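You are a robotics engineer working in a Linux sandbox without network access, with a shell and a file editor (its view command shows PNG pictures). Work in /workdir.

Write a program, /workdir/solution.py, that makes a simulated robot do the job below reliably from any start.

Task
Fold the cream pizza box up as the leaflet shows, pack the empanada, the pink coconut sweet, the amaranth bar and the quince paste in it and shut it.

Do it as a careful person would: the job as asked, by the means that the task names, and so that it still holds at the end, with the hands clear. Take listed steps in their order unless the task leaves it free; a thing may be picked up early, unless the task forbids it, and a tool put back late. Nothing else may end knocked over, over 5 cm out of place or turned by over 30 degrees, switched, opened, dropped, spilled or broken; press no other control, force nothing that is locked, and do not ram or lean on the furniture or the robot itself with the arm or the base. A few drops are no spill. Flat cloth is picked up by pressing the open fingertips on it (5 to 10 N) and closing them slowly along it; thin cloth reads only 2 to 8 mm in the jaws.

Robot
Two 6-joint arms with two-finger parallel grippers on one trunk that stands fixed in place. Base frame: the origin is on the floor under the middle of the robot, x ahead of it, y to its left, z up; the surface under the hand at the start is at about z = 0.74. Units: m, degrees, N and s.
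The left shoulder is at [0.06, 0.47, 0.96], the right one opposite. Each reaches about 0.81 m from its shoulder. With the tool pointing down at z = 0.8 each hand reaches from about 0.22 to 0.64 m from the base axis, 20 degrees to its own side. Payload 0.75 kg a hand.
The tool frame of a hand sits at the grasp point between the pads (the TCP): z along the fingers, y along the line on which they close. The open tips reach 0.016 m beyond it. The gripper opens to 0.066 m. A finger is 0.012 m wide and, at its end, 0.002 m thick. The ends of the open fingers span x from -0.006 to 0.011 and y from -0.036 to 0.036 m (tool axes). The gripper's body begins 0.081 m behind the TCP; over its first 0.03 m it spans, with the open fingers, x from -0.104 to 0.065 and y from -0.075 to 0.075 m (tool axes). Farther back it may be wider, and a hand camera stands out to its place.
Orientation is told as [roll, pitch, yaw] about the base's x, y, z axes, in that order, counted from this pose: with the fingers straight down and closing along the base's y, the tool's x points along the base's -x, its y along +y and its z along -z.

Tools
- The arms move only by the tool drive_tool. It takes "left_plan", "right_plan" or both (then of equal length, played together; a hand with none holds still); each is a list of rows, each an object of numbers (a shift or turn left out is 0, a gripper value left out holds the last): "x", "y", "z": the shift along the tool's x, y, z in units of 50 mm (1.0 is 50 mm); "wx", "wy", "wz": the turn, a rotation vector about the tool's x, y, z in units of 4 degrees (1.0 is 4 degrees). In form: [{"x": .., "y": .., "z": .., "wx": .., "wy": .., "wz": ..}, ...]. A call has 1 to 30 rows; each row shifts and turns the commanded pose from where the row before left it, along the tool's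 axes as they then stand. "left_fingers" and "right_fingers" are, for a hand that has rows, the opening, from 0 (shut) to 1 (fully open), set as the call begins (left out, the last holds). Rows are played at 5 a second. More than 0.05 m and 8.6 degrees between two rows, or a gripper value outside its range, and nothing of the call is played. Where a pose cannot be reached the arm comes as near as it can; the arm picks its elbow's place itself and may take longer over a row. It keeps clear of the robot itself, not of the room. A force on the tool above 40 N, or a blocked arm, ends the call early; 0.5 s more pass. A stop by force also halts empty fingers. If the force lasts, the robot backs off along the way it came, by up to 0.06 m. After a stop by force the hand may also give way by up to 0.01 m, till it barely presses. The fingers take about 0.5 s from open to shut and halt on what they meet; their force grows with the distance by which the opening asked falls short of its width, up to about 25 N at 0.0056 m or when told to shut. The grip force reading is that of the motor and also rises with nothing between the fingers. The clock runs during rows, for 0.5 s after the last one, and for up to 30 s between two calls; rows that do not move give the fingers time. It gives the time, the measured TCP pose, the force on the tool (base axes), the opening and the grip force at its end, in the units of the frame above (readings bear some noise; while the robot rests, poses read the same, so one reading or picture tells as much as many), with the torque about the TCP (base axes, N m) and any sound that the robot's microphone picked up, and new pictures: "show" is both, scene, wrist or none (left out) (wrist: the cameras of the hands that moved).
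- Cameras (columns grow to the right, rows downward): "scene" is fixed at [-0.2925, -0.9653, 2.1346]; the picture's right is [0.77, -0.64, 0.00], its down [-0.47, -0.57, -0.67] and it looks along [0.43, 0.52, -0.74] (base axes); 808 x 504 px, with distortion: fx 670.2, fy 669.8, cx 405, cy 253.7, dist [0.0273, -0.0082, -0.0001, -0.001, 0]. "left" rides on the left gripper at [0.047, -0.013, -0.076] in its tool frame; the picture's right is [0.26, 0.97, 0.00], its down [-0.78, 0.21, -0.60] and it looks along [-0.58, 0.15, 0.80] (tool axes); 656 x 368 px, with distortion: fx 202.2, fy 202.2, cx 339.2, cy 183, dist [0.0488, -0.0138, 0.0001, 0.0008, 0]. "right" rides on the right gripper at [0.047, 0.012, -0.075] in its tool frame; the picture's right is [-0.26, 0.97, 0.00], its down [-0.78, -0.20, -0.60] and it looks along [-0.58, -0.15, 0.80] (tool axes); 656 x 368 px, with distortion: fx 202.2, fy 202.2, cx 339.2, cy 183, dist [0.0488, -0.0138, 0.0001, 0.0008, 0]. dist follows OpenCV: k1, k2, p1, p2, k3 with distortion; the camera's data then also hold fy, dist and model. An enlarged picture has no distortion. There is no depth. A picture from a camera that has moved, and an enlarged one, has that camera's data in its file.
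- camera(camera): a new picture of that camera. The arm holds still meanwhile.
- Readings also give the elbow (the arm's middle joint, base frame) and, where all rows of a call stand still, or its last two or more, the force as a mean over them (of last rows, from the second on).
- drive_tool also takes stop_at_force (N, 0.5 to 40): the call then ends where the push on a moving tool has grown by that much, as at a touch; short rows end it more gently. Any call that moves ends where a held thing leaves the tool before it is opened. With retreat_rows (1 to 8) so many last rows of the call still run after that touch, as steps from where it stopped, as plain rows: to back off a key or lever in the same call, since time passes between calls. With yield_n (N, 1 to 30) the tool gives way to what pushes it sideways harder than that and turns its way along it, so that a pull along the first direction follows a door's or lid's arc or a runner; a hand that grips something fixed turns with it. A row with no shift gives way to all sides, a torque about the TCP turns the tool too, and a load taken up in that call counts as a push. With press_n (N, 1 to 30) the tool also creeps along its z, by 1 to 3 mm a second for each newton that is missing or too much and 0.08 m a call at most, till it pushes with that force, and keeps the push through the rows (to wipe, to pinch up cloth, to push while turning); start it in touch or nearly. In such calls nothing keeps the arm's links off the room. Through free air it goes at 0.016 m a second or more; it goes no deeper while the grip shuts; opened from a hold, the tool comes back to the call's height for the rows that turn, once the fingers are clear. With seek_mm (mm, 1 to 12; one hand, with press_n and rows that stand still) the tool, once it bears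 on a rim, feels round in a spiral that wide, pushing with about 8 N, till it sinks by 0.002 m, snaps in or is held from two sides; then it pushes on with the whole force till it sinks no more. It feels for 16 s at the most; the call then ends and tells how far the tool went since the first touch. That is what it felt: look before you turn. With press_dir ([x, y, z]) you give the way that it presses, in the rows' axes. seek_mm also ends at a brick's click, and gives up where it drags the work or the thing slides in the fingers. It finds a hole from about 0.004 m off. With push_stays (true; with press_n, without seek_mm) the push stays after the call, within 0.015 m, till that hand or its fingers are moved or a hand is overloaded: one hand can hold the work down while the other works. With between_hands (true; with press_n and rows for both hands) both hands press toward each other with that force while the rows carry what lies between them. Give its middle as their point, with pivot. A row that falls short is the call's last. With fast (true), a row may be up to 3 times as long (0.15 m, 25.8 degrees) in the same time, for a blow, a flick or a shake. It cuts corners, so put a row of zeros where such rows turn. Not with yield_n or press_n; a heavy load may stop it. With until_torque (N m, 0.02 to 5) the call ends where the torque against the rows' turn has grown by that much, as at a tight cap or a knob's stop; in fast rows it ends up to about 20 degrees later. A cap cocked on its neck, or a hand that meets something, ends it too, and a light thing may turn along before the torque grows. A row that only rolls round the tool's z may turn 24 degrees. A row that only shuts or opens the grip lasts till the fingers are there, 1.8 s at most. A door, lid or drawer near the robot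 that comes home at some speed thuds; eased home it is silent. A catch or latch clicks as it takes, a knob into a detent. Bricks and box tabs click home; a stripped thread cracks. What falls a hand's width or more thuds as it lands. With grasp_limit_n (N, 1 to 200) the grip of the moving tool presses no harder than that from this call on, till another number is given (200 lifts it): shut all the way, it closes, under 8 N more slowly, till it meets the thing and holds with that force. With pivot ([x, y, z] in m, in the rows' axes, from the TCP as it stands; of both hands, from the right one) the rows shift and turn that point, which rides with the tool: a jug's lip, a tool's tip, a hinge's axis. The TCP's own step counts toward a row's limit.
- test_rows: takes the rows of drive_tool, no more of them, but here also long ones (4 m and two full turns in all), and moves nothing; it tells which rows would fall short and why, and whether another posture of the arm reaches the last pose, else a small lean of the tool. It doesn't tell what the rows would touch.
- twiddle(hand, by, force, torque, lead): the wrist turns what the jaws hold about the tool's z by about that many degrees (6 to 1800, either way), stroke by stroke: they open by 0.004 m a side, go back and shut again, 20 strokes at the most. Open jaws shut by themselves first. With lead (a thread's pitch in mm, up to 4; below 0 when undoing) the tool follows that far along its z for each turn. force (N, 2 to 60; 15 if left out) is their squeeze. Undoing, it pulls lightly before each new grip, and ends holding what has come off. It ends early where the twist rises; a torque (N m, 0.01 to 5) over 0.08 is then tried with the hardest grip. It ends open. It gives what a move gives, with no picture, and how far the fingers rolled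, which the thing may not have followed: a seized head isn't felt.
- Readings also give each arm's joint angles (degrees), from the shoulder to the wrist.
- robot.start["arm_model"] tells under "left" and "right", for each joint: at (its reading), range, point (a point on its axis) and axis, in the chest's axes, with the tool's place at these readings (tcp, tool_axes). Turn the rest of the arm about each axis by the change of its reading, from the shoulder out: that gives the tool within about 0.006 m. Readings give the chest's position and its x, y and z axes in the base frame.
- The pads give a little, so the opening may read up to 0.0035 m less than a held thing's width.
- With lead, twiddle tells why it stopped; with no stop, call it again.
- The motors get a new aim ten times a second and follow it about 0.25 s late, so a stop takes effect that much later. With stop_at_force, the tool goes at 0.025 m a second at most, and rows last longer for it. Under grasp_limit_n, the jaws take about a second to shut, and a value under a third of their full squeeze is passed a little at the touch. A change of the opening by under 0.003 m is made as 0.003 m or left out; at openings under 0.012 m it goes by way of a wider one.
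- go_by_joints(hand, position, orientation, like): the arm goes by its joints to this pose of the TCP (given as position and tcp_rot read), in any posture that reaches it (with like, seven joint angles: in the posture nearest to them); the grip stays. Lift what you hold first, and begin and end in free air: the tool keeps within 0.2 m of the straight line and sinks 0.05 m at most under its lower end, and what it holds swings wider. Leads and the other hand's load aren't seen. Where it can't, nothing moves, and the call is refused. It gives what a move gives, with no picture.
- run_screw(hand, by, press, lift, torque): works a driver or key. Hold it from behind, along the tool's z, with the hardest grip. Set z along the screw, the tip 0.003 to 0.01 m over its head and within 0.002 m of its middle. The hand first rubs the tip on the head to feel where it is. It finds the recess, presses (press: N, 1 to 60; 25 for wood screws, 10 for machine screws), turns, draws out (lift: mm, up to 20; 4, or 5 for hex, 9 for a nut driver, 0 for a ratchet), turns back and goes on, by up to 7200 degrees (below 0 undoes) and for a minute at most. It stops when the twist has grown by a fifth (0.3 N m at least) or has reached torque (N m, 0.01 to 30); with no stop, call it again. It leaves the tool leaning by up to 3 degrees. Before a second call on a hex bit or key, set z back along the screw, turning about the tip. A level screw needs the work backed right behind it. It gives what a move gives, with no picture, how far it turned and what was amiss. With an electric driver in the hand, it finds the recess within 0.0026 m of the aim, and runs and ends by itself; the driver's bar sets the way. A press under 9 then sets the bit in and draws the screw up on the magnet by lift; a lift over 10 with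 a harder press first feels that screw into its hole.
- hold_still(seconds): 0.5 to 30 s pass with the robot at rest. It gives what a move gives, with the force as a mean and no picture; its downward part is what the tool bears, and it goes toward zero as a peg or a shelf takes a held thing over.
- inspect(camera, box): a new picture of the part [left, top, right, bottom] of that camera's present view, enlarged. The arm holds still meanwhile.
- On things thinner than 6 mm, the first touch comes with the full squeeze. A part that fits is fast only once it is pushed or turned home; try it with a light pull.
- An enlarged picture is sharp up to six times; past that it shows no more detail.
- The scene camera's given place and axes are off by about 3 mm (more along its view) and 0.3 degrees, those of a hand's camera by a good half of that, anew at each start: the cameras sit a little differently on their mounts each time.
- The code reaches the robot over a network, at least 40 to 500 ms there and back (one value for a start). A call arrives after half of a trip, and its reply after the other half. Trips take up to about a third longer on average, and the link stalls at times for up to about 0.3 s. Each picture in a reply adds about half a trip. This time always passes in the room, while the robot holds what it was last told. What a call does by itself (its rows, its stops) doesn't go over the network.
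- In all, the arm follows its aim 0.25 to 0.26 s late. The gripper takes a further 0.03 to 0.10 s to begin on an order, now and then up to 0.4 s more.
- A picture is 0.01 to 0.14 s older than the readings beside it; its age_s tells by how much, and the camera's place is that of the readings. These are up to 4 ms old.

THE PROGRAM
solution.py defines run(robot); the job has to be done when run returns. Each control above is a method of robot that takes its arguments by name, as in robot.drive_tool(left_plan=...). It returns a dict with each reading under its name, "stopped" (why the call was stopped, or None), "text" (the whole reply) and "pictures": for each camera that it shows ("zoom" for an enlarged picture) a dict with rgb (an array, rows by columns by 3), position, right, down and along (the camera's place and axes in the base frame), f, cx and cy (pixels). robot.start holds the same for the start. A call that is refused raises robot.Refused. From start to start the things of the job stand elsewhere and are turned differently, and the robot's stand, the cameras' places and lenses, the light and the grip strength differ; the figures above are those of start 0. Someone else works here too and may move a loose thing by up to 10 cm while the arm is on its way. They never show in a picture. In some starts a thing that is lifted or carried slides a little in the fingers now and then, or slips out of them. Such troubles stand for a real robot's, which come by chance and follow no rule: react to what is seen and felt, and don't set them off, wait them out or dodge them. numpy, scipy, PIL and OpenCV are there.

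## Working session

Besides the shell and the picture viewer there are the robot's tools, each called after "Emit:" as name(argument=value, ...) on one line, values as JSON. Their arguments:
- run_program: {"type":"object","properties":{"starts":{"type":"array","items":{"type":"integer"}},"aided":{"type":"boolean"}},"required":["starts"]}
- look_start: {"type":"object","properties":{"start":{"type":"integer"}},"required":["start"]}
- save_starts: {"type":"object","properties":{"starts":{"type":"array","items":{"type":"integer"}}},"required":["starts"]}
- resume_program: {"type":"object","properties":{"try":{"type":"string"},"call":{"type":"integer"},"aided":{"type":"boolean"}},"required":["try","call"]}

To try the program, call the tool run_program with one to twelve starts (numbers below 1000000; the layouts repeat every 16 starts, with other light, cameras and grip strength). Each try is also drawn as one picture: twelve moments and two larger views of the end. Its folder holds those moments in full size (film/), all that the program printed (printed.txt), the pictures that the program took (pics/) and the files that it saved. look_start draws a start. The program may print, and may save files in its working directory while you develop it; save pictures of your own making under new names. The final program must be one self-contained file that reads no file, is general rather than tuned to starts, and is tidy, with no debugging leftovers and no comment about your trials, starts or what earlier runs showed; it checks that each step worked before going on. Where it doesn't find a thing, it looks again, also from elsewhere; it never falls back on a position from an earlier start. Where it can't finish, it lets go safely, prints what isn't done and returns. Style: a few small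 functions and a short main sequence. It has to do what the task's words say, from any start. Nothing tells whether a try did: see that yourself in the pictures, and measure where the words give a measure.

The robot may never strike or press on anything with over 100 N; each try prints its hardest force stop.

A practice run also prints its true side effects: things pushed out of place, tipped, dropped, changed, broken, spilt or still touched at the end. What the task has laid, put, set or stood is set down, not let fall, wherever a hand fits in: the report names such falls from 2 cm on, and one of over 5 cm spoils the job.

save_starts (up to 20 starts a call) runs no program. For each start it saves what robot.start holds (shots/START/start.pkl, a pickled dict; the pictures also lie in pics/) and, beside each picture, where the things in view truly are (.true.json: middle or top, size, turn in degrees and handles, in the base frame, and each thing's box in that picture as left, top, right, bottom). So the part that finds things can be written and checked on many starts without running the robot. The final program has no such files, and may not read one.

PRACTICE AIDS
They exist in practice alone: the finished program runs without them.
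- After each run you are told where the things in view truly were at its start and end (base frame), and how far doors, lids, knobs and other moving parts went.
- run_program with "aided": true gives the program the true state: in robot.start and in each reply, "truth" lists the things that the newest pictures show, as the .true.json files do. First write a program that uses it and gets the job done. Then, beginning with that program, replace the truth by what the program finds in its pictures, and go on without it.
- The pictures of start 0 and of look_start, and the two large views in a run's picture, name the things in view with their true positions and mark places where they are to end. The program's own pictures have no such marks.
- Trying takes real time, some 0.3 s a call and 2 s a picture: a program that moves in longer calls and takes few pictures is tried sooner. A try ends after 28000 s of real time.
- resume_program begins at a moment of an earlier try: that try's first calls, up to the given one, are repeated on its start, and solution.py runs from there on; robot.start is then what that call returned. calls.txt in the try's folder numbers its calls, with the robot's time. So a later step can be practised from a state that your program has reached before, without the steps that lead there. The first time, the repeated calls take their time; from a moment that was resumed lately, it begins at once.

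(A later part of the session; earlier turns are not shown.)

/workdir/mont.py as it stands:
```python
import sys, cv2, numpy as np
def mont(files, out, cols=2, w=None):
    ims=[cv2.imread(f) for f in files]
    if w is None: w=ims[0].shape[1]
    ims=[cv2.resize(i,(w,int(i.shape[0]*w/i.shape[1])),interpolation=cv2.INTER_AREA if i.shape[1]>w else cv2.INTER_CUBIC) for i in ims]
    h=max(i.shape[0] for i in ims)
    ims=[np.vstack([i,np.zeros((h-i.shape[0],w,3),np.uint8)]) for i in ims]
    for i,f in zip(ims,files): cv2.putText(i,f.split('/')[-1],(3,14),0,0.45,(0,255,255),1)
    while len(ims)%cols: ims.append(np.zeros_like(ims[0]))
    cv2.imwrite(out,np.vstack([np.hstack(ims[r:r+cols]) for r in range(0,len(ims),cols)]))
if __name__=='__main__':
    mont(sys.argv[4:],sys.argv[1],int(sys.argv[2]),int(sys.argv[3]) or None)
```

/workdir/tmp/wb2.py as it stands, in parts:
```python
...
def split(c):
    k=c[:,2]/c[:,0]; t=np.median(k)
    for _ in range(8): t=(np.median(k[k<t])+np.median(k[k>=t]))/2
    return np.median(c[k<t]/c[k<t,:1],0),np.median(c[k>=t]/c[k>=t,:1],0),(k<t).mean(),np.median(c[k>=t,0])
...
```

```bash
cd /workdir && cat src/dev.py
```

```text
# ================================================================ development hooks
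import os, pickle, sys, time
np.set_printoptions(precision=1, suppress=True, linewidth=250)
LOG = open('log.txt', 'a')
def log(*a): print(*a, file=LOG, flush=True)
SH = dict(zip(NAMES, '- FW WT IW BW LID LF SL FL BL WL SR FR BR WR'.split()))
D = dict(truth={}, fresh=set(), G=None, n=0, time=0, T=None, said=np.zeros(len(NAMES)))
RESCUE, RESCUE_FOOD, STOP, MISHAPS = False, False, None, 4
def tname(n): return 'cream pizza box ' + {'flap': 'lid flap', 'left wing': 'left lid wing', 'right wing': 'right lid wing'}.get(n, n)
def where(skip=('look', 'perceive', 'confirm', 'approach', 'inspect', 'bend', '<lambda>', 'run', 'call', 'play', 'move', 'travel', 'send', 'dump', 'note', 'wait')):
    f, out = sys._getframe(1), []
    while f:
        c = f.f_code.co_name
        if f.f_code.co_filename == where.__code__.co_filename and c not in skip and not c.startswith('dev_'):
            k = f.f_locals.get('name', f.f_locals.get('wall', '')) if len(out) == 0 else ''
            out.append(c + (':' + SH.get(k, k)[:4] if isinstance(k, str) and k else ''))
        f = f.f_back
    return out[0] if out else ''
class Spy:
    def __init__(s, robot): s.robot, s.start, s.Refused = robot, robot.start, robot.Refused; s.note(robot.start)
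    def note(s, r):
        D['time'] = r.get('time', D['time']); D['reply'] = r
        T = {t['name']: t for t in r.get('truth', [])}
        D['truth'].update(T); D['fresh'] |= set(T)
        if 'cream pizza box' in T:
            b = T['cream pizza box']; yaw = np.radians(b['yaw'])
            A, B = [(0, 0)], [b['centre'][:2]]
            for n, p in {'left side': (-81.5, 0), 'right side': (81.5, 0), 'front wall': (0, -86.5), 'back wall': (0, 86.7)}.items():
                if tname(n) in T: A.append(p); B.append(T[tname(n)]['pivot'][:2])
            A, B = np.array(A), 1000 * np.array(B); a, c = A - A.mean(0), B - B.mean(0)
            if len(A) > 2: yaw = np.clip(np.arctan2((a[:, 0] * c[:, 1] - a[:, 1] * c[:, 0]).sum(), (a * c).sum()), yaw - .0087, yaw + .0087)
            R = turn(Z, np.degrees(yaw)); D['T'] = pose(np.r_[B.mean(0) - R[:2, :2] @ A.mean(0), TABLE], R)
        if r.get('stopped'): log('  STOP', where(), r['stopped'][:70])
        for l in r.get('text', '').split('\n'):
            if 'heard' in l or 'short' in l: log('  TEXT', D['time'], l[:160])
    def __getattr__(s, n):
        def dev_call(**k):
            try: r = getattr(s.robot, n)(**k)
            except s.Refused as e: log('  REFUSED', where(), str(e)[:200]); raise
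            s.note(r); return r
        return dev_call
def true_angles(): return np.array([D['truth'].get(tname(n), {}).get('now', 0.) for n in NAMES])
def said(every=False):
    A = true_angles(); s = ' '.join('%s%d' % (SH[n], round(a)) for n, a, o in zip(NAMES, A, D['said']) if abs(a - o) > 2.5 or every and abs(a) > 2)
    D['said'] = np.where(np.abs(A - D['said']) > 2.5, A, D['said']); return s
TRACE = open('trace.txt', 'a')
call0 = Arm.call
def dev_traced(arm, control, **k):
    out = call0(arm, control, **k); r = D['reply']; f = sys._getframe(1)
    while f.f_code.co_name in ('call', 'play', 'move', 'travel', 'send', 'wait', 'dev_traced'): f = f.f_back
    s = '%6.1f %s:%d %s%s' % (r['time'], where(), f.f_lineno, arm.hand[0], {'drive_tool': len(k.get(arm.hand + '_plan', [])), 'go_by_joints': 'J'}.get(control, 'W'))
    if D['T'] is not None and D['G'] is not None:
        B = inv(D['G'] @ D['T']); I = lambda v: ','.join('%.0f' % x for x in v); P = lambda v: '%.0f,%.0f,%.1f' % tuple(v)
        A = true_angles(); old = D.get('traced', 0 * A); D['traced'] = np.where(np.abs(A - old) > 1, A, old); b = np.r_[D['T'][:2, 3], heading(D['T'])]
        s += ' +[%s] -[%s] w%.1f g%.0f F[%s]' % (P(apply(B, arm.tip(1))), P(apply(B, arm.tip(-1))), arm.width, r[arm.hand + '_grasp_force'], I(r[arm.hand + '_ft_force']))
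        s += ' |F|%.0f/%.0f ' % tuple(np.linalg.norm(r[a.hand + '_ft_force']) for a in (arm, arm.other))
        s += ' '.join('%s%d' % (SH[n], round(a)) for n, a, o in zip(NAMES, A, old) if abs(a - o) > 1)
        if np.abs((b - D.get('box', 0 * b)) / [1.5, 1.5, 1]).max() > 1: s += ' box' + I(b); D['box'] = b
    print(s, out[:40], file=TRACE, flush=True); return out
Arm.call = dev_traced
view0 = Arm.view
def dev_view(arm):
    p = arm.robot.camera(camera=arm.hand)['pictures'][arm.hand]; C = arm.T @ inv(arm.fk(arm.q))
    v = View(p, arm.gains, C, arm.mount); D.setdefault('views', []).append(((p, arm.gains, C, arm.mount), arm.hand, arm.q, arm.width)); return v
Arm.view = dev_view
def dump(kind, **k):
    os.makedirs('data', exist_ok=True); D['n'] += 1
    pickle.dump(dict(k, views=D['views'], true=D['T'], G=D['G'], A=true_angles(), fresh=np.array([tname(n) in D['fresh'] for n in NAMES]), truth=D['truth'], tag=where()), open('data/%03d_%s.pkl' % (D['n'], kind), 'wb'))
perceive0 = perceive
def dev_look(arm, real):
    D['views'], D['fresh'] = [], set(); prior = real.copy()
    found, box = perceive0(arm, real); ok = found > 0.35
    dump('look', prior=prior.__dict__, args=((), {}))
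    if D['T'] is None: log(D['n'], where(), '%.2f' % found); return found, box
    T, A = D['G'] @ D['T'], true_angles(); fresh = np.array([tname(n) in D['fresh'] for n in NAMES])
    e, da = untwist(inv(T) @ box.T)[[0, 1, 5]], (box.angles - A) * fresh
    bad = not ok or np.abs(e / [3, 3, 1.7]).max() > 1 or np.abs(da).max() > 6
    moved = untwist(inv(prior.T) @ T)[[0, 1, 5]]; s = said()
    if bad or s or np.abs(moved / [5, 5, 2.5]).max() > 1:
        log(D['n'], where(), s, *(['moved %s' % moved.round().astype(int)] if np.abs(moved / [5, 5, 2.5]).max() > 1 else []),
            *(['| OFF' if ok else '| LOST %.2f' % found, e.round().astype(int), *['%s%+d' % (SH[n], d) for n, d in zip(NAMES, da) if abs(d) > 6]] if bad else []))
    return found, box
perceive = dev_look
locate0 = locate
def true_food(food):
    t = D['truth'].get(food.name)
    return None if t is None else D['G'] @ pose([1000 * t['centre'][0], 1000 * t['centre'][1], 1000 * t['foot_top_z'][0]], turn(Z, t['yaw']))
def dev_locate(view, food, near, reach, least=1):
    D['views'] = D['views'][-1:]; score, _ = spot(view, food, near, reach); T = locate0(view, food, near, reach, least); R = true_food(food)
    dump('food', food=food.name, near=near, reach=reach)
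    if R is None: log(D['n'], where(), food.name[:4], '%.2f' % score, None if T is None else T[:3, 3].round()); return T
    e = None if T is None else untwist(inv(R) @ T)[[0, 1, 2, 5]]
    if e is not None: e[3] = (e[3] + 90) % 180 - 90 if food.symmetry > 1 else 0
    if (e is None) != (where() == 'packed' and np.abs(apply(inv(D['G'] @ D['T']), R[:3, 3])).max() > 80) or e is not None and np.abs(e / [4, 4, 4, 6]).max() > 1 or where() == 'packed' and score > .2: log(D['n'], where(), food.name[:4], '%.2f' % score, None if e is None else e.round().astype(int), apply(inv(D['G'] @ D['T']), R[:3, 3]).round().astype(int), round(heading(R)))
    return R if RESCUE_FOOD and food.name in D['fresh'] and (e is None or np.abs(e / [5, 8, 4, 8]).max() > 1) else T
locate = dev_locate
take0, put0 = take, put
def dev_take(arm, *a): T = take0(arm, *a); log('  BLOCKED' if T is None else '  width %.1f z %.1f' % (arm.width, apply(T, TIP)[2] - TABLE)); return T
take = dev_take
calibrate0 = calibrate
def dev_calibrate(arm, box, play, *a):
    D['views'] = []; before = box.T
    try: calibrate0(arm, box, play, *a)
    finally:
        dump('cal', before=before, play=play, start={k: v for k, v in arm.robot.start.items() if k != 'truth'})
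        if D['T'] is not None and play > 5: D['G'] = box.T @ inv(D['T'])
        log('cal', arm.hand, arm.offsets, untwist(arm.mount), *([untwist(inv(D['T']) @ box.T)[[0, 1, 5]]] if D['T'] is not None else []))
calibrate = dev_calibrate
def zoom(robot, box, half=130):
    c = D['scene']; v = apply(box.T, [0, 0, 20]) / 1000 - c['position']; z = v @ c['along']
    u, w, h = c['cx'] + c['f'] * (v @ c['right']) / z, c['cy'] + c['f'] * (v @ c['down']) / z, c['f'] * half / 1000 / z
    robot.inspect(camera='scene', box=[int(max(0, u - h * 1.6)), int(max(0, w - h)), int(min(808, u + h * 1.6)), int(min(504, w + h))])
def mark(name, left, right, box):
    left.robot.camera(camera='scene'); r = left.robot.hold_still(seconds=0.5)
    log('MARK', name, r['time'], *([D['T'][:2, 3].round(), round(heading(D['T'])), said(True)] if D['T'] is not None else []), time.strftime('%M:%S'))
    state = dict(name=name, arms=[{k: v for k, v in a.__dict__.items() if k not in ('robot', 'other')} for a in (left, right)], box=box.__dict__, D={k: v for k, v in D.items() if k not in ('views', 'reply')})
    pickle.dump(state, open('/workdir/tmp/marks/%.1f_%.4f.pkl' % (r['time'], r['left_position'][0]), 'wb'))
def resumed(robot):
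    s = robot.start
    off = lambda f: abs(float(f.split('_')[0]) - s['time']) + 1000 * abs(float(f.split('_')[1][:-4]) - s['left_position'][0])
    f = min(os.listdir('/workdir/tmp/marks'), key=off); assert off(f) < 1.5, f
    m = pickle.load(open('/workdir/tmp/marks/' + f, 'rb')); D.update(m['D'])
    left, right, box = Arm.__new__(Arm), Arm.__new__(Arm), Box(np.eye(4)); box.__dict__.update(m['box'])
    for a, b, d in zip((left, right), (right, left), m['arms']): a.__dict__.update(dict(calibrated=True), **d, robot=robot, other=b)
    return left, right, box, m['name']
def run(robot):
    robot = Spy(robot); names = [s.__name__ for s, _ in STEPS]; first = 0
    if robot.start['time'] > 0:
        left, right, box, name = resumed(robot); first = names.index(name) + 1
    else:
        left, right = Arm(robot, 'left'), Arm(robot, 'right'); left.other, right.other = right, left
        box = Box(on_table(430, 100)); D['scene'] = {k: v for k, v in robot.start['pictures']['scene'].items() if k != 'rgb'}
    def dev_step(step):
        def dev_wrapped(*a):
            try: step(*a)
            except Mishap as e:
                import traceback
                zoom(robot, box); robot.camera(camera='scene')
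                log('MISHAP', e, '<'.join('%s:%d' % (f.name, f.lineno) for f in traceback.extract_tb(e.__traceback__)[:0:-1] if f.name not in ('require', '<lambda>') and f.name[:4] != 'dev_'), said(True))
                D['mishaps'] = D.get('mishaps', 0) + 1
                if D['mishaps'] > MISHAPS: raise StopIteration
                raise
        dev_wrapped.__name__ = step.__name__
        if step.__name__ == 'calibrate_left': globals()['calibrate_left'] = dev_wrapped
        return dev_wrapped
    for step, _ in STEPS[first:]:
        try:
            if not attempt(dev_step(step), left, right, box): return log('FAILED', step.__name__)
        except StopIteration: return log('FAILED', step.__name__)
        mark(step.__name__, left, right, box)
        if step.__name__ == STOP: break
    else: withdraw(left, right); robot.camera(camera='scene'); log('END', said(True))
    zoom(robot, box)
mark0 = mark
def mark(name, left, right, box):
    mark0(name, left, right, box)
    if name == 'pack' and D['T'] is not None: log('FOODS', *['%s %s y%d t%d;' % (f.name[:4], apply(inv(D['G'] @ D['T']), true_food(f)[:3, 3]).round().astype(int), D['truth'][f.name]['yaw'], D['truth'][f.name]['tilt']) for f in FOODS])
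```

```bash
cd /workdir && R=runs/109_start283/pics; python3 mont.py tmp/q283.png 3 520 $R/{967,969,982,985,987,995,997,999,1001}_right.png; python3 - <<'E'
import glob,re
for r in sorted(glob.glob('/workdir/runs/10[89]_start*')):
    L=[l.split() for l in open(r+'/calls.txt')]
    t=[float(l[1]) for l in L]; k=[l[3][:3] for l in L]
    out=[]
    for i in range(600,len(L)-3):
        if all(x=='dri' for x in k[i-6:i+2]) and k[i+2]=='cam' and t[i]-t[i-1]>2 and all(t[j]-t[j-1]<1.7 for j in range(i-5,i)):
            n=0
            while k[i-n-1]=='dri': n+=1
            out.append('%.1f(%d,%.1f)'%(t[i]-t[i-1],n,t[i-1]-t[i-2]))
    print(r[-3:],*out)
E
```

```text
270 4.2(9,1.1) 4.0(9,1.3) 3.8(9,1.3) 4.0(9,1.1)
271 3.8(9,1.1) 4.0(9,1.0) 3.6(9,1.0) 3.8(9,0.9)
272 4.1(9,1.2) 4.2(9,1.1) 3.9(9,1.2)
273 4.0(9,1.0) 3.8(9,0.9) 3.6(9,0.9) 3.9(9,1.0)
274 4.0(9,1.0) 3.8(9,1.1) 3.8(9,1.0) 5.6(9,1.0) 4.5(9,1.0)
275 4.0(9,1.0) 4.1(9,1.0) 3.7(9,1.0) 3.8(9,1.0)
276 4.2(9,1.4) 4.2(9,1.3) 3.9(9,1.3) 4.3(9,1.3)
277 4.0(9,1.0) 3.8(8,1.0) 3.6(9,1.0) 4.5(9,0.9)
278 4.0(9,1.0) 3.9(9,1.0) 3.8(9,1.0) 4.1(9,1.0)
279 3.8(9,1.0) 4.0(9,1.0) 3.8(9,1.0) 5.8(9,1.0) 4.2(9,0.9)
280 4.2(9,1.3) 4.2(9,1.2) 4.0(9,1.2) 4.2(9,1.2)
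281 4.1(9,1.1) 4.1(9,1.0) 3.7(9,1.1) 4.1(9,1.1)
282 4.2(9,1.2) 4.0(9,1.2) 4.0(9,1.3) 4.0(9,1.3)
283 3.8(9,1.0) 4.0(9,1.0) 3.6(9,1.0) 4.8(9,1.0)
284 3.9(9,1.1) 3.7(9,1.2) 4.3(9,1.1)
285 4.1(9,1.1) 4.1(9,1.0) 3.8(9,1.1) 4.1(9,1.1)
290 3.8(9,1.1) 3.9(9,1.0) 3.7(9,1.1) 3.6(9,1.1) 3.9(9,1.0)
291 4.3(9,1.4) 4.3(9,1.4) 4.0(9,1.3) 4.5(9,1.4)
292 3.8(9,1.1) 4.0(9,1.1) 3.7(9,1.0) 4.0(9,1.1)
293 4.4(9,1.3) 4.2(9,1.3) 4.0(9,1.3) 4.3(9,1.3)
298 4.0(9,1.0) 4.1(9,1.0) 3.6(9,1.0) 5.6(9,1.1) 4.3(9,1.0)
299 4.0(9,1.0) 4.0(9,1.0) 3.6(9,1.0) 4.0(9,1.0)
300 3.8(9,1.0) 3.8(9,1.0) 3.5(9,1.2) 4.0(9,1.1)
301 4.2(9,1.2) 3.9(9,1.2) 3.7(9,1.2) 4.1(9,1.2)
```

View /workdir/tmp/q283.png

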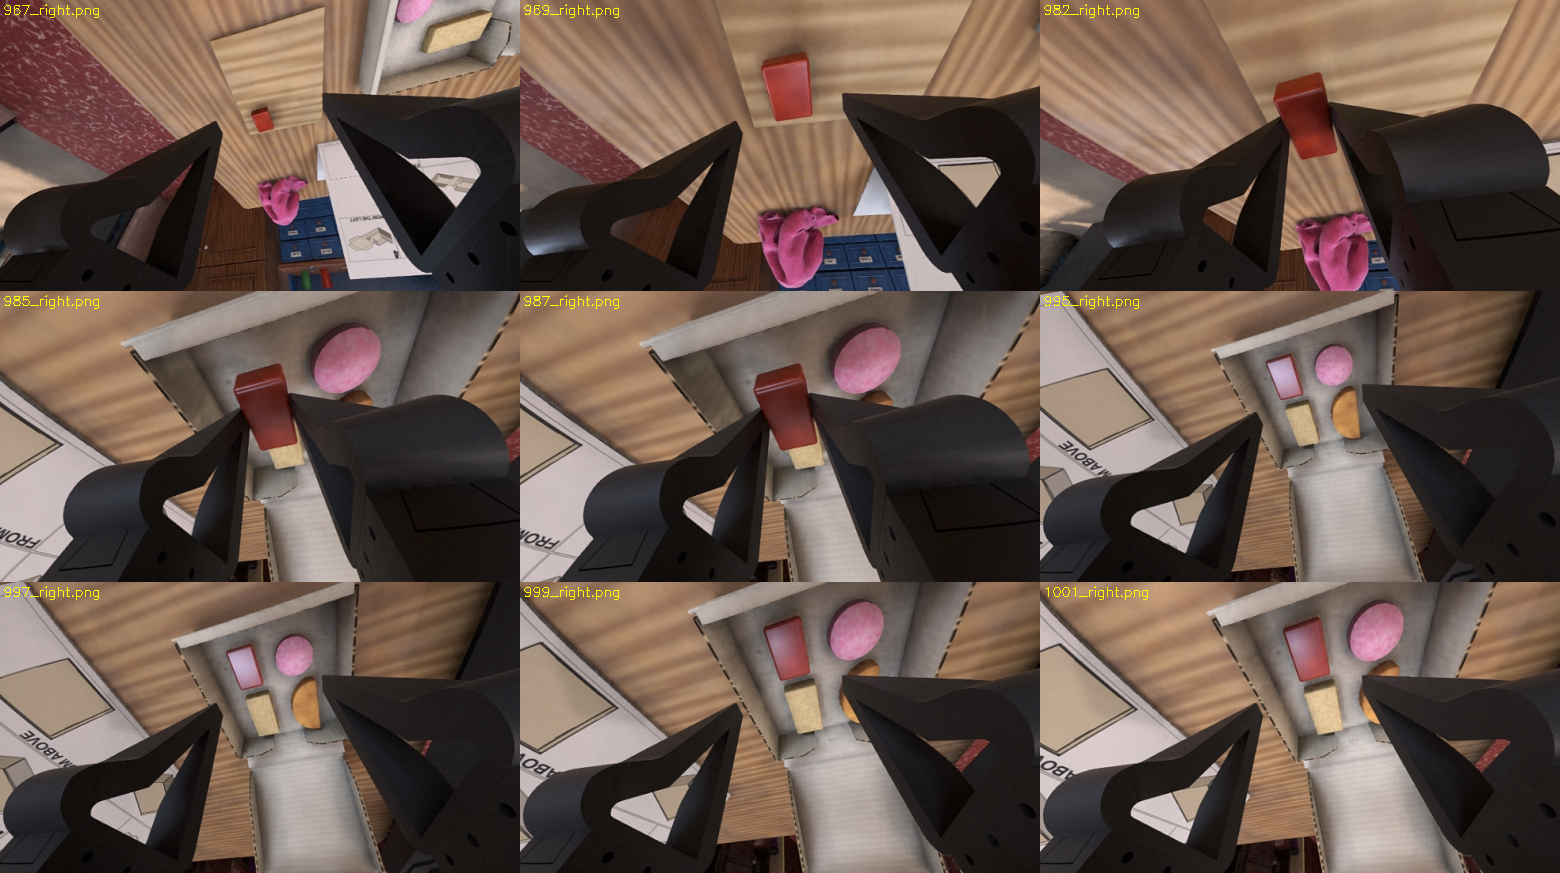

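```bash
cd /workdir && cat > solution.py <<'E'
def run(robot):
    show = lambda r: print(r['time'], r['right_position'], r['right_grip_width'], r['right_grasp_force'], r['right_ft_force'], r.get('stopped'),
                           [(t['name'][:6], t['centre'], t['yaw'], t['tilt']) for t in r.get('truth', []) if 'quince' in t['name']])
    show(robot.start)
    r = robot.drive_tool(right_plan=[dict(x=0.0)] * 8, right_fingers=0.0, grasp_limit_n=4)
    show(r); print(r['text'][:900])
E
```

```text
(no output)
```

Emit:
resume_program(try="109_start283", call=917, aided=true)

```text
start 283: the program ran to its end; ended at 1500 s after 1 calls; force stops 0; side effects: sweet quince broken; sweet quince is still touched; picture: runs/110_start283/film.png
truly, at the start (base frame, m): cream pizza box middle [0.382, 0.055, 0.741], turned 52.0 degrees; empanada middle [0.377, -0.336, 0.759], turned 178.0 degrees; cream pizza box inside top [0.381, 0.056, 0.743], turned 52.0 degrees; pink coconut sweet middle [0.374, -0.249, 0.759], turned 88.0 degrees; amaranth bar middle [0.477, -0.253, 0.758], turned 174.0 degrees; quince paste middle [0.48, -0.337, 0.758], turned -178.0 degrees; cream pizza box left side middle [0.316, -0.028, 0.741], turned to 0.0 degrees (shut 90.0, open 0.0); cream pizza box left back ear middle [0.23, 0.041, 0.741], turned to 0.0 degrees (shut 90.0, open 0.0); cream pizza box back wall middle [0.295, 0.124, 0.741], turned to -0.0 degrees (shut 90.0, open 0.0); cream pizza box left front ear middle [0.405, -0.098, 0.741], turned to -0.0 degrees (shut 90.0, open 0.0); cream pizza box front wall middle [0.469, -0.014, 0.741], turned to -0.0 degrees (shut 90.0, open 0.0); cream pizza box left lid wing middle [0.15, 0.117, 0.741], turned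 to 0.0 degrees (shut 90.0, open 0.0); sweets board middle [0.427, -0.293, 0.744], turned 88.0 degrees; cream pizza box wall top middle [0.491, -0.031, 0.741], turned to -0.0 degrees (shut 90.0, open 0.0); cream pizza box lid middle [0.212, 0.19, 0.741], turned to -0.0 degrees (shut 90.0, open 0.0); cream pizza box right side middle [0.448, 0.138, 0.741], turned to -0.0 degrees (shut 90.0, open 0.0)
truly, at the end (base frame, m): cream pizza box middle [0.386, -0.055, 0.741], turned 1.0 degrees; empanada middle [0.353, -0.02, 0.753], turned -89.0 degrees; cream pizza box inside top [0.386, -0.054, 0.743], turned 1.0 degrees; pink coconut sweet middle [0.359, -0.092, 0.753], turned 179.0 degrees; amaranth bar middle [0.415, -0.019, 0.752], turned -89.0 degrees; quince paste middle [0.481, -0.338, 0.759], turned 180.0 degrees; sweets board middle [0.428, -0.293, 0.744], turned 88.0 degrees; cream pizza box lid flap middle [0.382, 0.163, 0.92], turned to 60.0 degrees (shut 90.0, open 0.0); cream pizza box right front ear middle [0.44, -0.138, 0.766], turned to 89.6 degrees (shut 90.0, open 0.0); cream pizza box front wall middle [0.387, -0.142, 0.766], turned to 89.4 degrees (shut 90.0, open 0.0); cream pizza box wall top middle [0.387, -0.139, 0.791], turned to 87.7 degrees (shut 90.0, open 0.0); cream pizza box inner wall middle [0.387, -0.135, 0.767], turned to 91.5 degrees (shut 90.0, open 0.0); cream pizza box left lid wing middle [0.307, 0.105, 0.853], turned to 93.0 degrees (shut 90.0, open 0.0); cream pizza box left front ear middle [0.335, -0.14, 0.766], turned to 89.6 degrees (shut 90.0, open 0.0); cream pizza box lid middle [0.383, 0.119, 0.838], turned to 8.0 degrees (shut 90.0, open 0.0); cream pizza box right lid wing middle [0.458, 0.107, 0.853], turned to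 95.7 degrees (shut 90.0, open 0.0)
truly, parts that move: cream pizza box left side turns from 90 (shut) to 0 (open) degrees: 0 at the start, 0 to 140.2 on the way, 89.9 at the end; cream pizza box left back ear turns from 90 (shut) to 0 (open) degrees: 0 at the start, -11.8 to 152.1 on the way, 89.8 at the end; cream pizza box back wall turns from 90 (shut) to 0 (open) degrees: -0 at the start, -0.1 to 90.5 on the way, 42.8 at the end; cream pizza box left front ear turns from 90 (shut) to 0 (open) degrees: -0 at the start, -22.3 to 138.2 on the way, 89.6 at the end; cream pizza box front wall turns from 90 (shut) to 0 (open) degrees: -0 at the start, -0.1 to 91.1 on the way, 89.4 at the end; cream pizza box left lid wing turns from 90 (shut) to 0 (open) degrees: 0 at the start, 0 to 156.9 on the way, 93 at the end; cream pizza box wall top turns from 90 (shut) to 0 (open) degrees: -0 at the start, -0 to 89.4 on the way, 87.7 at the end; cream pizza box lid turns from 90 (shut) to 0 (open) degrees: -0 at the start, -0.6 to 20.8 on the way, 8 at the end
1495.1 [0.48, -0.3377, 0.7697] 0.0597 0.1 [6.6, 3.2, -6.4] None [('quince', [0.481, -0.337, 0.758], -178.0, 0)]
1499.9 [0.4797, -0.3384, 0.7715] 0.0267 5.8 [5.5, 1.0, 0.4] None [('quince', [0.481, -0.338, 0.759], 180.0, 0)]
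time: 1499.9
left_position: [0.31, 0.2917, 1.0024]
left_tcp_rot: [-7.2, -30.8, -69.6]
left_ft_force: [0.0, 0.3, 0.4]
left_mean force: [0.18, -0.07, -0.08]
left_ft_torque: [0.01, 0.01, 0.05]
left_grip_width: 0.0657
left_grasp_force: 0.1
left_joint angles: [17.4, -18.0, 0.0, 125.7, 32.6, 62.6, -67.1]
left_elbow: [0.0261, 0.4809, 1.2641]
right_position: [0.4797, -0.3384, 0.7715]
right_tcp_rot: [-0.8, -7.1, -2.6]
right_ft_force: [5.5, 1.0, 0.4]
right_mean force: [7.18, 2.43, -2.15]
right_ft_torque: [0.07, -0.03, -0.03]
right_grip_width: 0.0267
right_grasp_force: 5.8
right_joint angles: [18.9, 31.7, 0.0, 103.9, -5.4, 38.3, 25.6]
right_elbow: [0.2571, -0.403, 1.1841]
right joints allow a turn about the tool's z of: [150.0, -200.0]
chest position: [-0.0001, 0.0, 0.9601]
chest axes: [[1.0, 0.0, 0.0], [0.0, 1.0, 0.0], [0.0, 0.0, 1.0]]
```

```bash
cd /workdir && cat > solution.py <<'E'
def run(robot):
    show = lambda r: print(r['time'], r['right_position'], r['right_grip_width'], r['right_grasp_force'], r['right_ft_force'], r.get('stopped'))
    show(robot.start)
    robot.camera(camera='right')
    show(robot.hold_still(seconds=1))
E
grep -h "take" runs/*/trace.txt 2>/dev/null | grep -E " r8 " | awk '{print $6,$7}' | sort | uniq -c | sort -k2 | awk '{printf "%s:%s,%s ",$1,$2,$3}' | cut -c1-3000
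```

```text
1:w0.4,g0 1:w17.7,g6 2:w18.2,g4 1:w18.4,g3 1:w18.5,g3 1:w20.8,g2 1:w27.7,g3 1:w27.8,g3 1:w28.4,g5 1:w28.6,g4 1:w29.0,g4 1:w29.2,g5 2:w29.5,g4 2:w29.5,g5 1:w29.5,g6 1:w29.6,g4 1:w29.6,g5 2:w29.8,g4 1:w30.0,g4 1:w30.0,g5 1:w30.1,g4 1:w30.2,g4 1:w30.3,g4 2:w30.4,g3 6:w30.4,g4 2:w30.5,g4 1:w30.6,g3 1:w30.7,g4 3:w30.8,g3 2:w30.8,g4 2:w30.9,g3 1:w31.0,g2 3:w31.0,g3 3:w31.0,g4 1:w31.1,g3 2:w31.1,g4 6:w31.2,g3 1:w31.2,g4 4:w31.3,g3 1:w31.4,g3 2:w31.5,g3 1:w31.6,g3 1:w31.9,g3 1:w32.0,g2 1:w33.3,g3 1:w34.2,g5 1:w34.3,g4 8:w34.3,g5 2:w34.3,g6 1:w34.4,g4 3:w34.4,g5 6:w34.4,g6 2:w34.5,g4 4:w34.5,g5 1:w34.5,g6 11:w34.6,g4 3:w34.6,g5 3:w34.7,g3 12:w34.7,g4 11:w34.7,g5 7:w34.8,g3 20:w34.8,g4 6:w34.8,g5 1:w34.8,g6 1:w34.9,g3 3:w34.9,g4 2:w34.9,g5 1:w34.9,g6 1:w35.0,g2 11:w35.0,g3 25:w35.0,g4 7:w35.0,g5 4:w35.1,g3 7:w35.1,g4 3:w35.1,g5 2:w35.2,g3 13:w35.2,g4 1:w35.3,g2 4:w35.3,g3 4:w35.3,g4 1:w35.3,g5 6:w35.4,g3 5:w35.4,g4 4:w35.5,g3 6:w35.5,g4 1:w35.5,g5 1:w35.6,g2 1:w35.7,g2 1:w35.7,g3 1:w35.8,g3 2:w35.9,g3 1:w36.0,g2 1:w36.0,g3 4:w36.1,g3 1:w36.4,g4 1:w36.7,g4 1:w36.7,g5 1:w37.6,g3 1:w39.5,g3 1:w43.0,g4 1:w43.0,g5 1:w43.6,g3 2:w44.1,g5 1:w44.2,g4 3:w44.2,g5 1:w44.3,g3 2:w44.3,g6 2:w44.4,g4 2:w44.4,g5 3:w44.5,g2 1:w44.5,g3 2:w44.5,g4 1:w44.5,g6 2:w44.6,g4 1:w44.6,g5 1:w44.6,g6 1:w44.7,g2 2:w44.7,g3 5:w44.7,g4 1:w44.7,g5 1:w44.8,g3 4:w44.8,g4 1:w44.8,g5 2:w44.9,g3 4:w44.9,g4 1:w44.9,g5 1:w44.9,g6 3:w45.0,g3 5:w45.0,g4 3:w45.0,g5 2:w45.1,g3 8:w45.1,g4 1:w45.1,g5 2:w45.1,g6 1:w45.2,g2 4:w45.2,g3 5:w45.2,g4 1:w45.5,g2 1:w58.7,g0 1:w58.9,g0 1:w60.3,g0 1:w60.8,g0 1:w61.6,g0 1:w64.7,g0 1:w65.1,g0 5:w65.7,g0 3:w65.8,g0 5:w65.9,g0 9:w66.0,g0 
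```

Emit:
resume_program(try="109_start283", call=917)

```text
start 283: the program ran to its end; ended at 1497 s after 2 calls; force stops 0; side effects: none; picture: runs/111_start283/film.png
truly, at the start (base frame, m): cream pizza box middle [0.382, 0.055, 0.741], turned 52.0 degrees; empanada middle [0.377, -0.336, 0.759], turned 178.0 degrees; cream pizza box inside top [0.381, 0.056, 0.743], turned 52.0 degrees; pink coconut sweet middle [0.374, -0.249, 0.759], turned 88.0 degrees; amaranth bar middle [0.477, -0.253, 0.758], turned 174.0 degrees; quince paste middle [0.48, -0.337, 0.758], turned -178.0 degrees; cream pizza box left side middle [0.316, -0.028, 0.741], turned to 0.0 degrees (shut 90.0, open 0.0); cream pizza box left back ear middle [0.23, 0.041, 0.741], turned to 0.0 degrees (shut 90.0, open 0.0); cream pizza box back wall middle [0.295, 0.124, 0.741], turned to -0.0 degrees (shut 90.0, open 0.0); cream pizza box left front ear middle [0.405, -0.098, 0.741], turned to -0.0 degrees (shut 90.0, open 0.0); cream pizza box front wall middle [0.469, -0.014, 0.741], turned to -0.0 degrees (shut 90.0, open 0.0); cream pizza box left lid wing middle [0.15, 0.117, 0.741], turned to 0.0 degrees (shut 90.0, open 0.0); sweets board middle [0.427, -0.293, 0.744], turned 88.0 degrees; cream pizza box wall top middle [0.491, -0.031, 0.741], turned to -0.0 degrees (shut 90.0, open 0.0); cream pizza box lid middle [0.212, 0.19, 0.741], turned to -0.0 degrees (shut 90.0, open 0.0); cream pizza box right side middle [0.448, 0.138, 0.741], turned to -0.0 degrees (shut 90.0, open 0.0)
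truly, at the end (base frame, m): cream pizza box middle [0.386, -0.055, 0.741], turned 1.0 degrees; empanada middle [0.353, -0.02, 0.753], turned -89.0 degrees; cream pizza box inside top [0.386, -0.054, 0.743], turned 1.0 degrees; pink coconut sweet middle [0.359, -0.092, 0.753], turned 179.0 degrees; amaranth bar middle [0.415, -0.019, 0.752], turned -89.0 degrees; quince paste middle [0.481, -0.337, 0.758], turned -178.0 degrees; sweets board middle [0.428, -0.293, 0.744], turned 88.0 degrees; cream pizza box lid flap middle [0.382, 0.163, 0.92], turned to 60.0 degrees (shut 90.0, open 0.0); cream pizza box front wall middle [0.387, -0.142, 0.766], turned to 89.4 degrees (shut 90.0, open 0.0); cream pizza box wall top middle [0.387, -0.139, 0.791], turned to 87.7 degrees (shut 90.0, open 0.0); cream pizza box inner wall middle [0.387, -0.135, 0.767], turned to 91.5 degrees (shut 90.0, open 0.0); cream pizza box left lid wing middle [0.307, 0.105, 0.853], turned to 93.0 degrees (shut 90.0, open 0.0); cream pizza box lid middle [0.383, 0.119, 0.838], turned to 8.0 degrees (shut 90.0, open 0.0); cream pizza box right lid wing middle [0.458, 0.107, 0.853], turned to 95.7 degrees (shut 90.0, open 0.0); cream pizza box right side middle [0.468, -0.054, 0.766], turned to 89.3 degrees (shut 90.0, open 0.0); cream pizza box left side middle [0.304, -0.057, 0.766], turned to 89.9 degrees (shut 90.0, open 0.0)
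truly, parts that move: cream pizza box left side turns from 90 (shut) to 0 (open) degrees: 0 at the start, 0 to 89.9 on the way, 89.9 at the end; cream pizza box left back ear turns from 90 (shut) to 0 (open) degrees: 0 at the start, 0 to 0 on the way, 0 at the end; cream pizza box back wall turns from 90 (shut) to 0 (open) degrees: -0 at the start, -0 to -0 on the way, -0 at the end; cream pizza box left front ear turns from 90 (shut) to 0 (open) degrees: -0 at the start, -0 to -0 on the way, -0 at the end; cream pizza box front wall turns from 90 (shut) to 0 (open) degrees: -0 at the start, -0 to 89.4 on the way, 89.4 at the end; cream pizza box left lid wing turns from 90 (shut) to 0 (open) degrees: 0 at the start, 0 to 93 on the way, 93 at the end; cream pizza box wall top turns from 90 (shut) to 0 (open) degrees: -0 at the start, -0 to 87.7 on the way, 87.7 at the end; cream pizza box lid turns from 90 (shut) to 0 (open) degrees: -0 at the start, -0 to 8 on the way, 8 at the end
1495.1 [0.48, -0.3377, 0.7697] 0.0597 0.1 [6.6, 3.2, -6.4] None
1496.8 [0.4799, -0.3378, 0.7701] 0.0597 0.1 [5.5, 2.3, -6.2] None
```

```bash
cd /workdir && cat > solution.py <<'E'
def run(robot):
    def z(r): return [t['centre'][2] for t in r.get('truth', []) if 'quince' in t['name']]
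    still = lambda n: [dict(x=0.0)] * n
    for limit in (1, 1.5, 2, 2, 2.5, 2.5, 3, 3):
        t = robot.hold_still(seconds=0.5)['time']
        r = robot.drive_tool(right_plan=still(8), right_fingers=0.0, grasp_limit_n=limit)
        a = robot.drive_tool(right_plan=[dict(z=-0.15)] * 2 + still(2))
        robot.drive_tool(right_plan=[dict(z=0.15)] * 2 + still(1))
        o = robot.drive_tool(right_plan=still(4), right_fingers=0.9)
        print(limit, '%.1f s' % (r['time'] - t), r['right_grip_width'], r['right_grasp_force'], r['stopped'], '| lifted', a['right_grip_width'], a['right_grasp_force'], z(a), a['stopped'], '| open', o['right_grip_width'])
E
```

```text
(no output)
```

Emit:
resume_program(try="109_start283", call=917, aided=true)

```text
start 283: the program ran to its end; ended at 1586 s after 40 calls; force stops 0; side effects: none; picture: runs/112_start283/film.png
truly, at the start (base frame, m): cream pizza box middle [0.382, 0.055, 0.741], turned 52.0 degrees; empanada middle [0.377, -0.336, 0.759], turned 178.0 degrees; cream pizza box inside top [0.381, 0.056, 0.743], turned 52.0 degrees; pink coconut sweet middle [0.374, -0.249, 0.759], turned 88.0 degrees; amaranth bar middle [0.477, -0.253, 0.758], turned 174.0 degrees; quince paste middle [0.48, -0.337, 0.758], turned -178.0 degrees; cream pizza box left side middle [0.316, -0.028, 0.741], turned to 0.0 degrees (shut 90.0, open 0.0); cream pizza box left back ear middle [0.23, 0.041, 0.741], turned to 0.0 degrees (shut 90.0, open 0.0); cream pizza box back wall middle [0.295, 0.124, 0.741], turned to -0.0 degrees (shut 90.0, open 0.0); cream pizza box left front ear middle [0.405, -0.098, 0.741], turned to -0.0 degrees (shut 90.0, open 0.0); cream pizza box front wall middle [0.469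, -0.014, 0.741], turned to -0.0 degrees (shut 90.0, open 0.0); cream pizza box left lid wing middle [0.15, 0.117, 0.741], turned to 0.0 degrees (shut 90.0, open 0.0); sweets board middle [0.427, -0.293, 0.744], turned 88.0 degrees; cream pizza box wall top middle [0.491, -0.031, 0.741], turned to -0.0 degrees (shut 90.0, open 0.0); cream pizza box lid middle [0.212, 0.19, 0.741], turned to -0.0 degrees (shut 90.0, open 0.0); cream pizza box right side middle [0.448, 0.138, 0.741], turned to -0.0 degrees (shut 90.0, open 0.0)
truly, at the end (base frame, m): cream pizza box middle [0.386, -0.055, 0.741], turned 1.0 degrees; empanada middle [0.353, -0.02, 0.753], turned -89.0 degrees; cream pizza box inside top [0.386, -0.054, 0.743], turned 1.0 degrees; pink coconut sweet middle [0.359, -0.092, 0.753], turned 179.0 degrees; amaranth bar middle [0.415, -0.019, 0.752], turned -89.0 degrees; quince paste middle [0.484, -0.336, 0.758], turned 179.0 degrees; sweets board middle [0.428, -0.293, 0.744], turned 88.0 degrees; cream pizza box lid flap middle [0.382, 0.163, 0.92], turned to 60.0 degrees (shut 90.0, open 0.0); cream pizza box front wall middle [0.387, -0.142, 0.766], turned to 89.4 degrees (shut 90.0, open 0.0); cream pizza box wall top middle [0.387, -0.139, 0.791], turned to 87.7 degrees (shut 90.0, open 0.0); cream pizza box inner wall middle [0.387, -0.135, 0.767], turned to 91.5 degrees (shut 90.0, open 0.0); cream pizza box left lid wing middle [0.307, 0.105, 0.853], turned to 93.0 degrees (shut 90.0, open 0.0); cream pizza box lid middle [0.383, 0.119, 0.838], turned to 8.0 degrees (shut 90.0, open 0.0); cream pizza box right lid wing middle [0.458, 0.107, 0.853], turned to 95.7 degrees (shut 90.0, open 0.0); cream pizza box right side middle [0.468, -0.054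, 0.766], turned to 89.3 degrees (shut 90.0, open 0.0); cream pizza box left side middle [0.304, -0.057, 0.766], turned to 89.9 degrees (shut 90.0, open 0.0)
truly, parts that move: cream pizza box left side turns from 90 (shut) to 0 (open) degrees: 0 at the start, 0 to 89.9 on the way, 89.9 at the end; cream pizza box left back ear turns from 90 (shut) to 0 (open) degrees: 0 at the start, 0 to 0 on the way, 0 at the end; cream pizza box back wall turns from 90 (shut) to 0 (open) degrees: -0 at the start, -0 to -0 on the way, -0 at the end; cream pizza box left front ear turns from 90 (shut) to 0 (open) degrees: -0 at the start, -0 to -0 on the way, -0 at the end; cream pizza box front wall turns from 90 (shut) to 0 (open) degrees: -0 at the start, -0 to 89.4 on the way, 89.4 at the end; cream pizza box left lid wing turns from 90 (shut) to 0 (open) degrees: 0 at the start, 0 to 93 on the way, 93 at the end; cream pizza box wall top turns from 90 (shut) to 0 (open) degrees: -0 at the start, -0 to 87.7 on the way, 87.7 at the end; cream pizza box lid turns from 90 (shut) to 0 (open) degrees: -0 at the start, -0 to 8 on the way, 8 at the end
1 3.8 s 0.0307 2.7 None | lifted 0.0307 3.0 [0.772] None | open 0.0597
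1.5 5.7 s 0.0 9.1 None | lifted 0.0 9.5 [0.758] None | open 0.0587
2 5.6 s 0.0 21.4 None | lifted 0.0 21.8 [0.758] None | open 0.0587
2 5.5 s 0.0 21.5 None | lifted 0.0 21.1 [0.758] None | open 0.0597
2.5 5.8 s 0.0 9.0 None | lifted 0.0 8.6 [0.758] None | open 0.0597
2.5 5.8 s 0.0 8.2 None | lifted 0.0 8.2 [0.758] None | open 0.0591
3 5.8 s 0.0 17.5 None | lifted 0.0 17.5 [0.758] None | open 0.0587
3 5.6 s 0.0 20.1 None | lifted 0.0 20.2 [0.758] None | open 0.0587
```

```bash
cd /workdir && cat > solution.py <<'E'
def run(robot):
    still = lambda n: [dict(x=0.0)] * n
    for limit, to in [(1, 0), (1, 0), (1.5, 0), (2, 0), (2, 0), (2.5, 0), (2.5, 0), (4, 33), (4, 32), (4, 31), (4, 30), (3, 30), (2, 30), (3, 0), (3, 0)]:
        t = robot.hold_still(seconds=0.5)['time']
        r = robot.drive_tool(right_plan=still(8), right_fingers=to / 66, grasp_limit_n=limit)
        a = robot.hold_still(seconds=3)
        o = robot.drive_tool(right_plan=still(6), right_fingers=0.9)
        print(limit, to, '%.1f s' % (r['time'] - t), r['right_grip_width'], r['right_grasp_force'], '| later', a['right_grip_width'], a['right_grasp_force'])
E
```

```text
(no output)
```

Emit:
resume_program(try="109_start283", call=917)

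```text
start 283: the program ran to its end; ended at 1653 s after 60 calls; force stops 0; side effects: sweet quince broken; picture: runs/113_start283/film.png
truly, at the start (base frame, m): cream pizza box middle [0.382, 0.055, 0.741], turned 52.0 degrees; empanada middle [0.377, -0.336, 0.759], turned 178.0 degrees; cream pizza box inside top [0.381, 0.056, 0.743], turned 52.0 degrees; pink coconut sweet middle [0.374, -0.249, 0.759], turned 88.0 degrees; amaranth bar middle [0.477, -0.253, 0.758], turned 174.0 degrees; quince paste middle [0.48, -0.337, 0.758], turned -178.0 degrees; cream pizza box left side middle [0.316, -0.028, 0.741], turned to 0.0 degrees (shut 90.0, open 0.0); cream pizza box left back ear middle [0.23, 0.041, 0.741], turned to 0.0 degrees (shut 90.0, open 0.0); cream pizza box back wall middle [0.295, 0.124, 0.741], turned to -0.0 degrees (shut 90.0, open 0.0); cream pizza box left front ear middle [0.405, -0.098, 0.741], turned to -0.0 degrees (shut 90.0, open 0.0); cream pizza box front wall middle [0.469, -0.014, 0.741], turned to -0.0 degrees (shut 90.0, open 0.0); cream pizza box left lid wing middle [0.15, 0.117, 0.741], turned to 0.0 degrees (shut 90.0, open 0.0); sweets board middle [0.427, -0.293, 0.744], turned 88.0 degrees; cream pizza box wall top middle [0.491, -0.031, 0.741], turned to -0.0 degrees (shut 90.0, open 0.0); cream pizza box lid middle [0.212, 0.19, 0.741], turned to -0.0 degrees (shut 90.0, open 0.0); cream pizza box right side middle [0.448, 0.138, 0.741], turned to -0.0 degrees (shut 90.0, open 0.0)
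truly, at the end (base frame, m): cream pizza box middle [0.386, -0.055, 0.741], turned 1.0 degrees; empanada middle [0.353, -0.02, 0.753], turned -89.0 degrees; cream pizza box inside top [0.386, -0.054, 0.743], turned 1.0 degrees; pink coconut sweet middle [0.359, -0.092, 0.753], turned 179.0 degrees; amaranth bar middle [0.415, -0.019, 0.752], turned -89.0 degrees; quince paste middle [0.486, -0.337, 0.758], turned 179.0 degrees; sweets board middle [0.428, -0.293, 0.744], turned 88.0 degrees; cream pizza box lid flap middle [0.382, 0.163, 0.92], turned to 60.0 degrees (shut 90.0, open 0.0); cream pizza box front wall middle [0.387, -0.142, 0.766], turned to 89.4 degrees (shut 90.0, open 0.0); cream pizza box wall top middle [0.387, -0.139, 0.791], turned to 87.7 degrees (shut 90.0, open 0.0); cream pizza box inner wall middle [0.387, -0.135, 0.767], turned to 91.5 degrees (shut 90.0, open 0.0); cream pizza box left lid wing middle [0.307, 0.105, 0.853], turned to 93.0 degrees (shut 90.0, open 0.0); cream pizza box lid middle [0.383, 0.119, 0.838], turned to 8.0 degrees (shut 90.0, open 0.0); cream pizza box right lid wing middle [0.458, 0.107, 0.853], turned to 95.7 degrees (shut 90.0, open 0.0); cream pizza box right side middle [0.468, -0.054, 0.766], turned to 89.3 degrees (shut 90.0, open 0.0); cream pizza box left side middle [0.304, -0.057, 0.766], turned to 89.9 degrees (shut 90.0, open 0.0)
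truly, parts that move: cream pizza box left side turns from 90 (shut) to 0 (open) degrees: 0 at the start, 0 to 89.9 on the way, 89.9 at the end; cream pizza box left back ear turns from 90 (shut) to 0 (open) degrees: 0 at the start, 0 to 0 on the way, 0 at the end; cream pizza box back wall turns from 90 (shut) to 0 (open) degrees: -0 at the start, -0 to -0 on the way, -0 at the end; cream pizza box left front ear turns from 90 (shut) to 0 (open) degrees: -0 at the start, -0 to -0 on the way, -0 at the end; cream pizza box front wall turns from 90 (shut) to 0 (open) degrees: -0 at the start, -0 to 89.4 on the way, 89.4 at the end; cream pizza box left lid wing turns from 90 (shut) to 0 (open) degrees: 0 at the start, 0 to 93 on the way, 93 at the end; cream pizza box wall top turns from 90 (shut) to 0 (open) degrees: -0 at the start, -0 to 87.7 on the way, 87.7 at the end; cream pizza box lid turns from 90 (shut) to 0 (open) degrees: -0 at the start, -0 to 8 on the way, 8 at the end
1 0 3.8 s 0.0307 2.7 | later 0.0307 3.3
1 0 4.4 s 0.0314 2.9 | later 0.0314 2.8
1.5 0 3.8 s 0.0307 3.1 | later 0.0307 3.7
2 0 3.8 s 0.0317 2.6 | later 0.0317 2.7
2 0 3.8 s 0.0317 2.6 | later 0.0317 2.3
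2.5 0 3.8 s 0.0317 2.4 | later 0.0317 2.1
2.5 0 3.8 s 0.0317 2.4 | later 0.0317 2.4
4 33 3.8 s 0.0333 1.4 | later 0.0333 1.3
4 32 3.8 s 0.0323 1.4 | later 0.0323 2.2
4 31 2.9 s 0.0317 3.3 | later 0.0314 2.6
4 30 3.7 s 0.0307 1.1 | later 0.03 0.8
3 30 4.0 s 0.0314 0.0 | later 0.0314 0.0
2 30 4.0 s 0.0284 0.4 | later 0.0284 0.5
3 0 4.7 s 0.0251 5.0 | later 0.0251 4.7
3 0 4.2 s 0.0264 3.3 | later 0.0264 3.7
```

```bash
cd /workdir && cat > solution.py <<'E'
def run(robot):
    still = lambda n: [dict(x=0.0)] * n
    out = []
    for limit, to in [(2, 0)] * 12 + [(1, 0)] * 12:
        r = robot.drive_tool(right_plan=still(8), right_fingers=to / 66, grasp_limit_n=limit)
        o = robot.drive_tool(right_plan=still(4), right_fingers=0.9)
        out.append('%g:%.1f/%.1f' % (limit, 1000 * r['right_grip_width'], r['right_grasp_force']))
    print(*out, r['right_position'])
E
```

```text
(no output)
```

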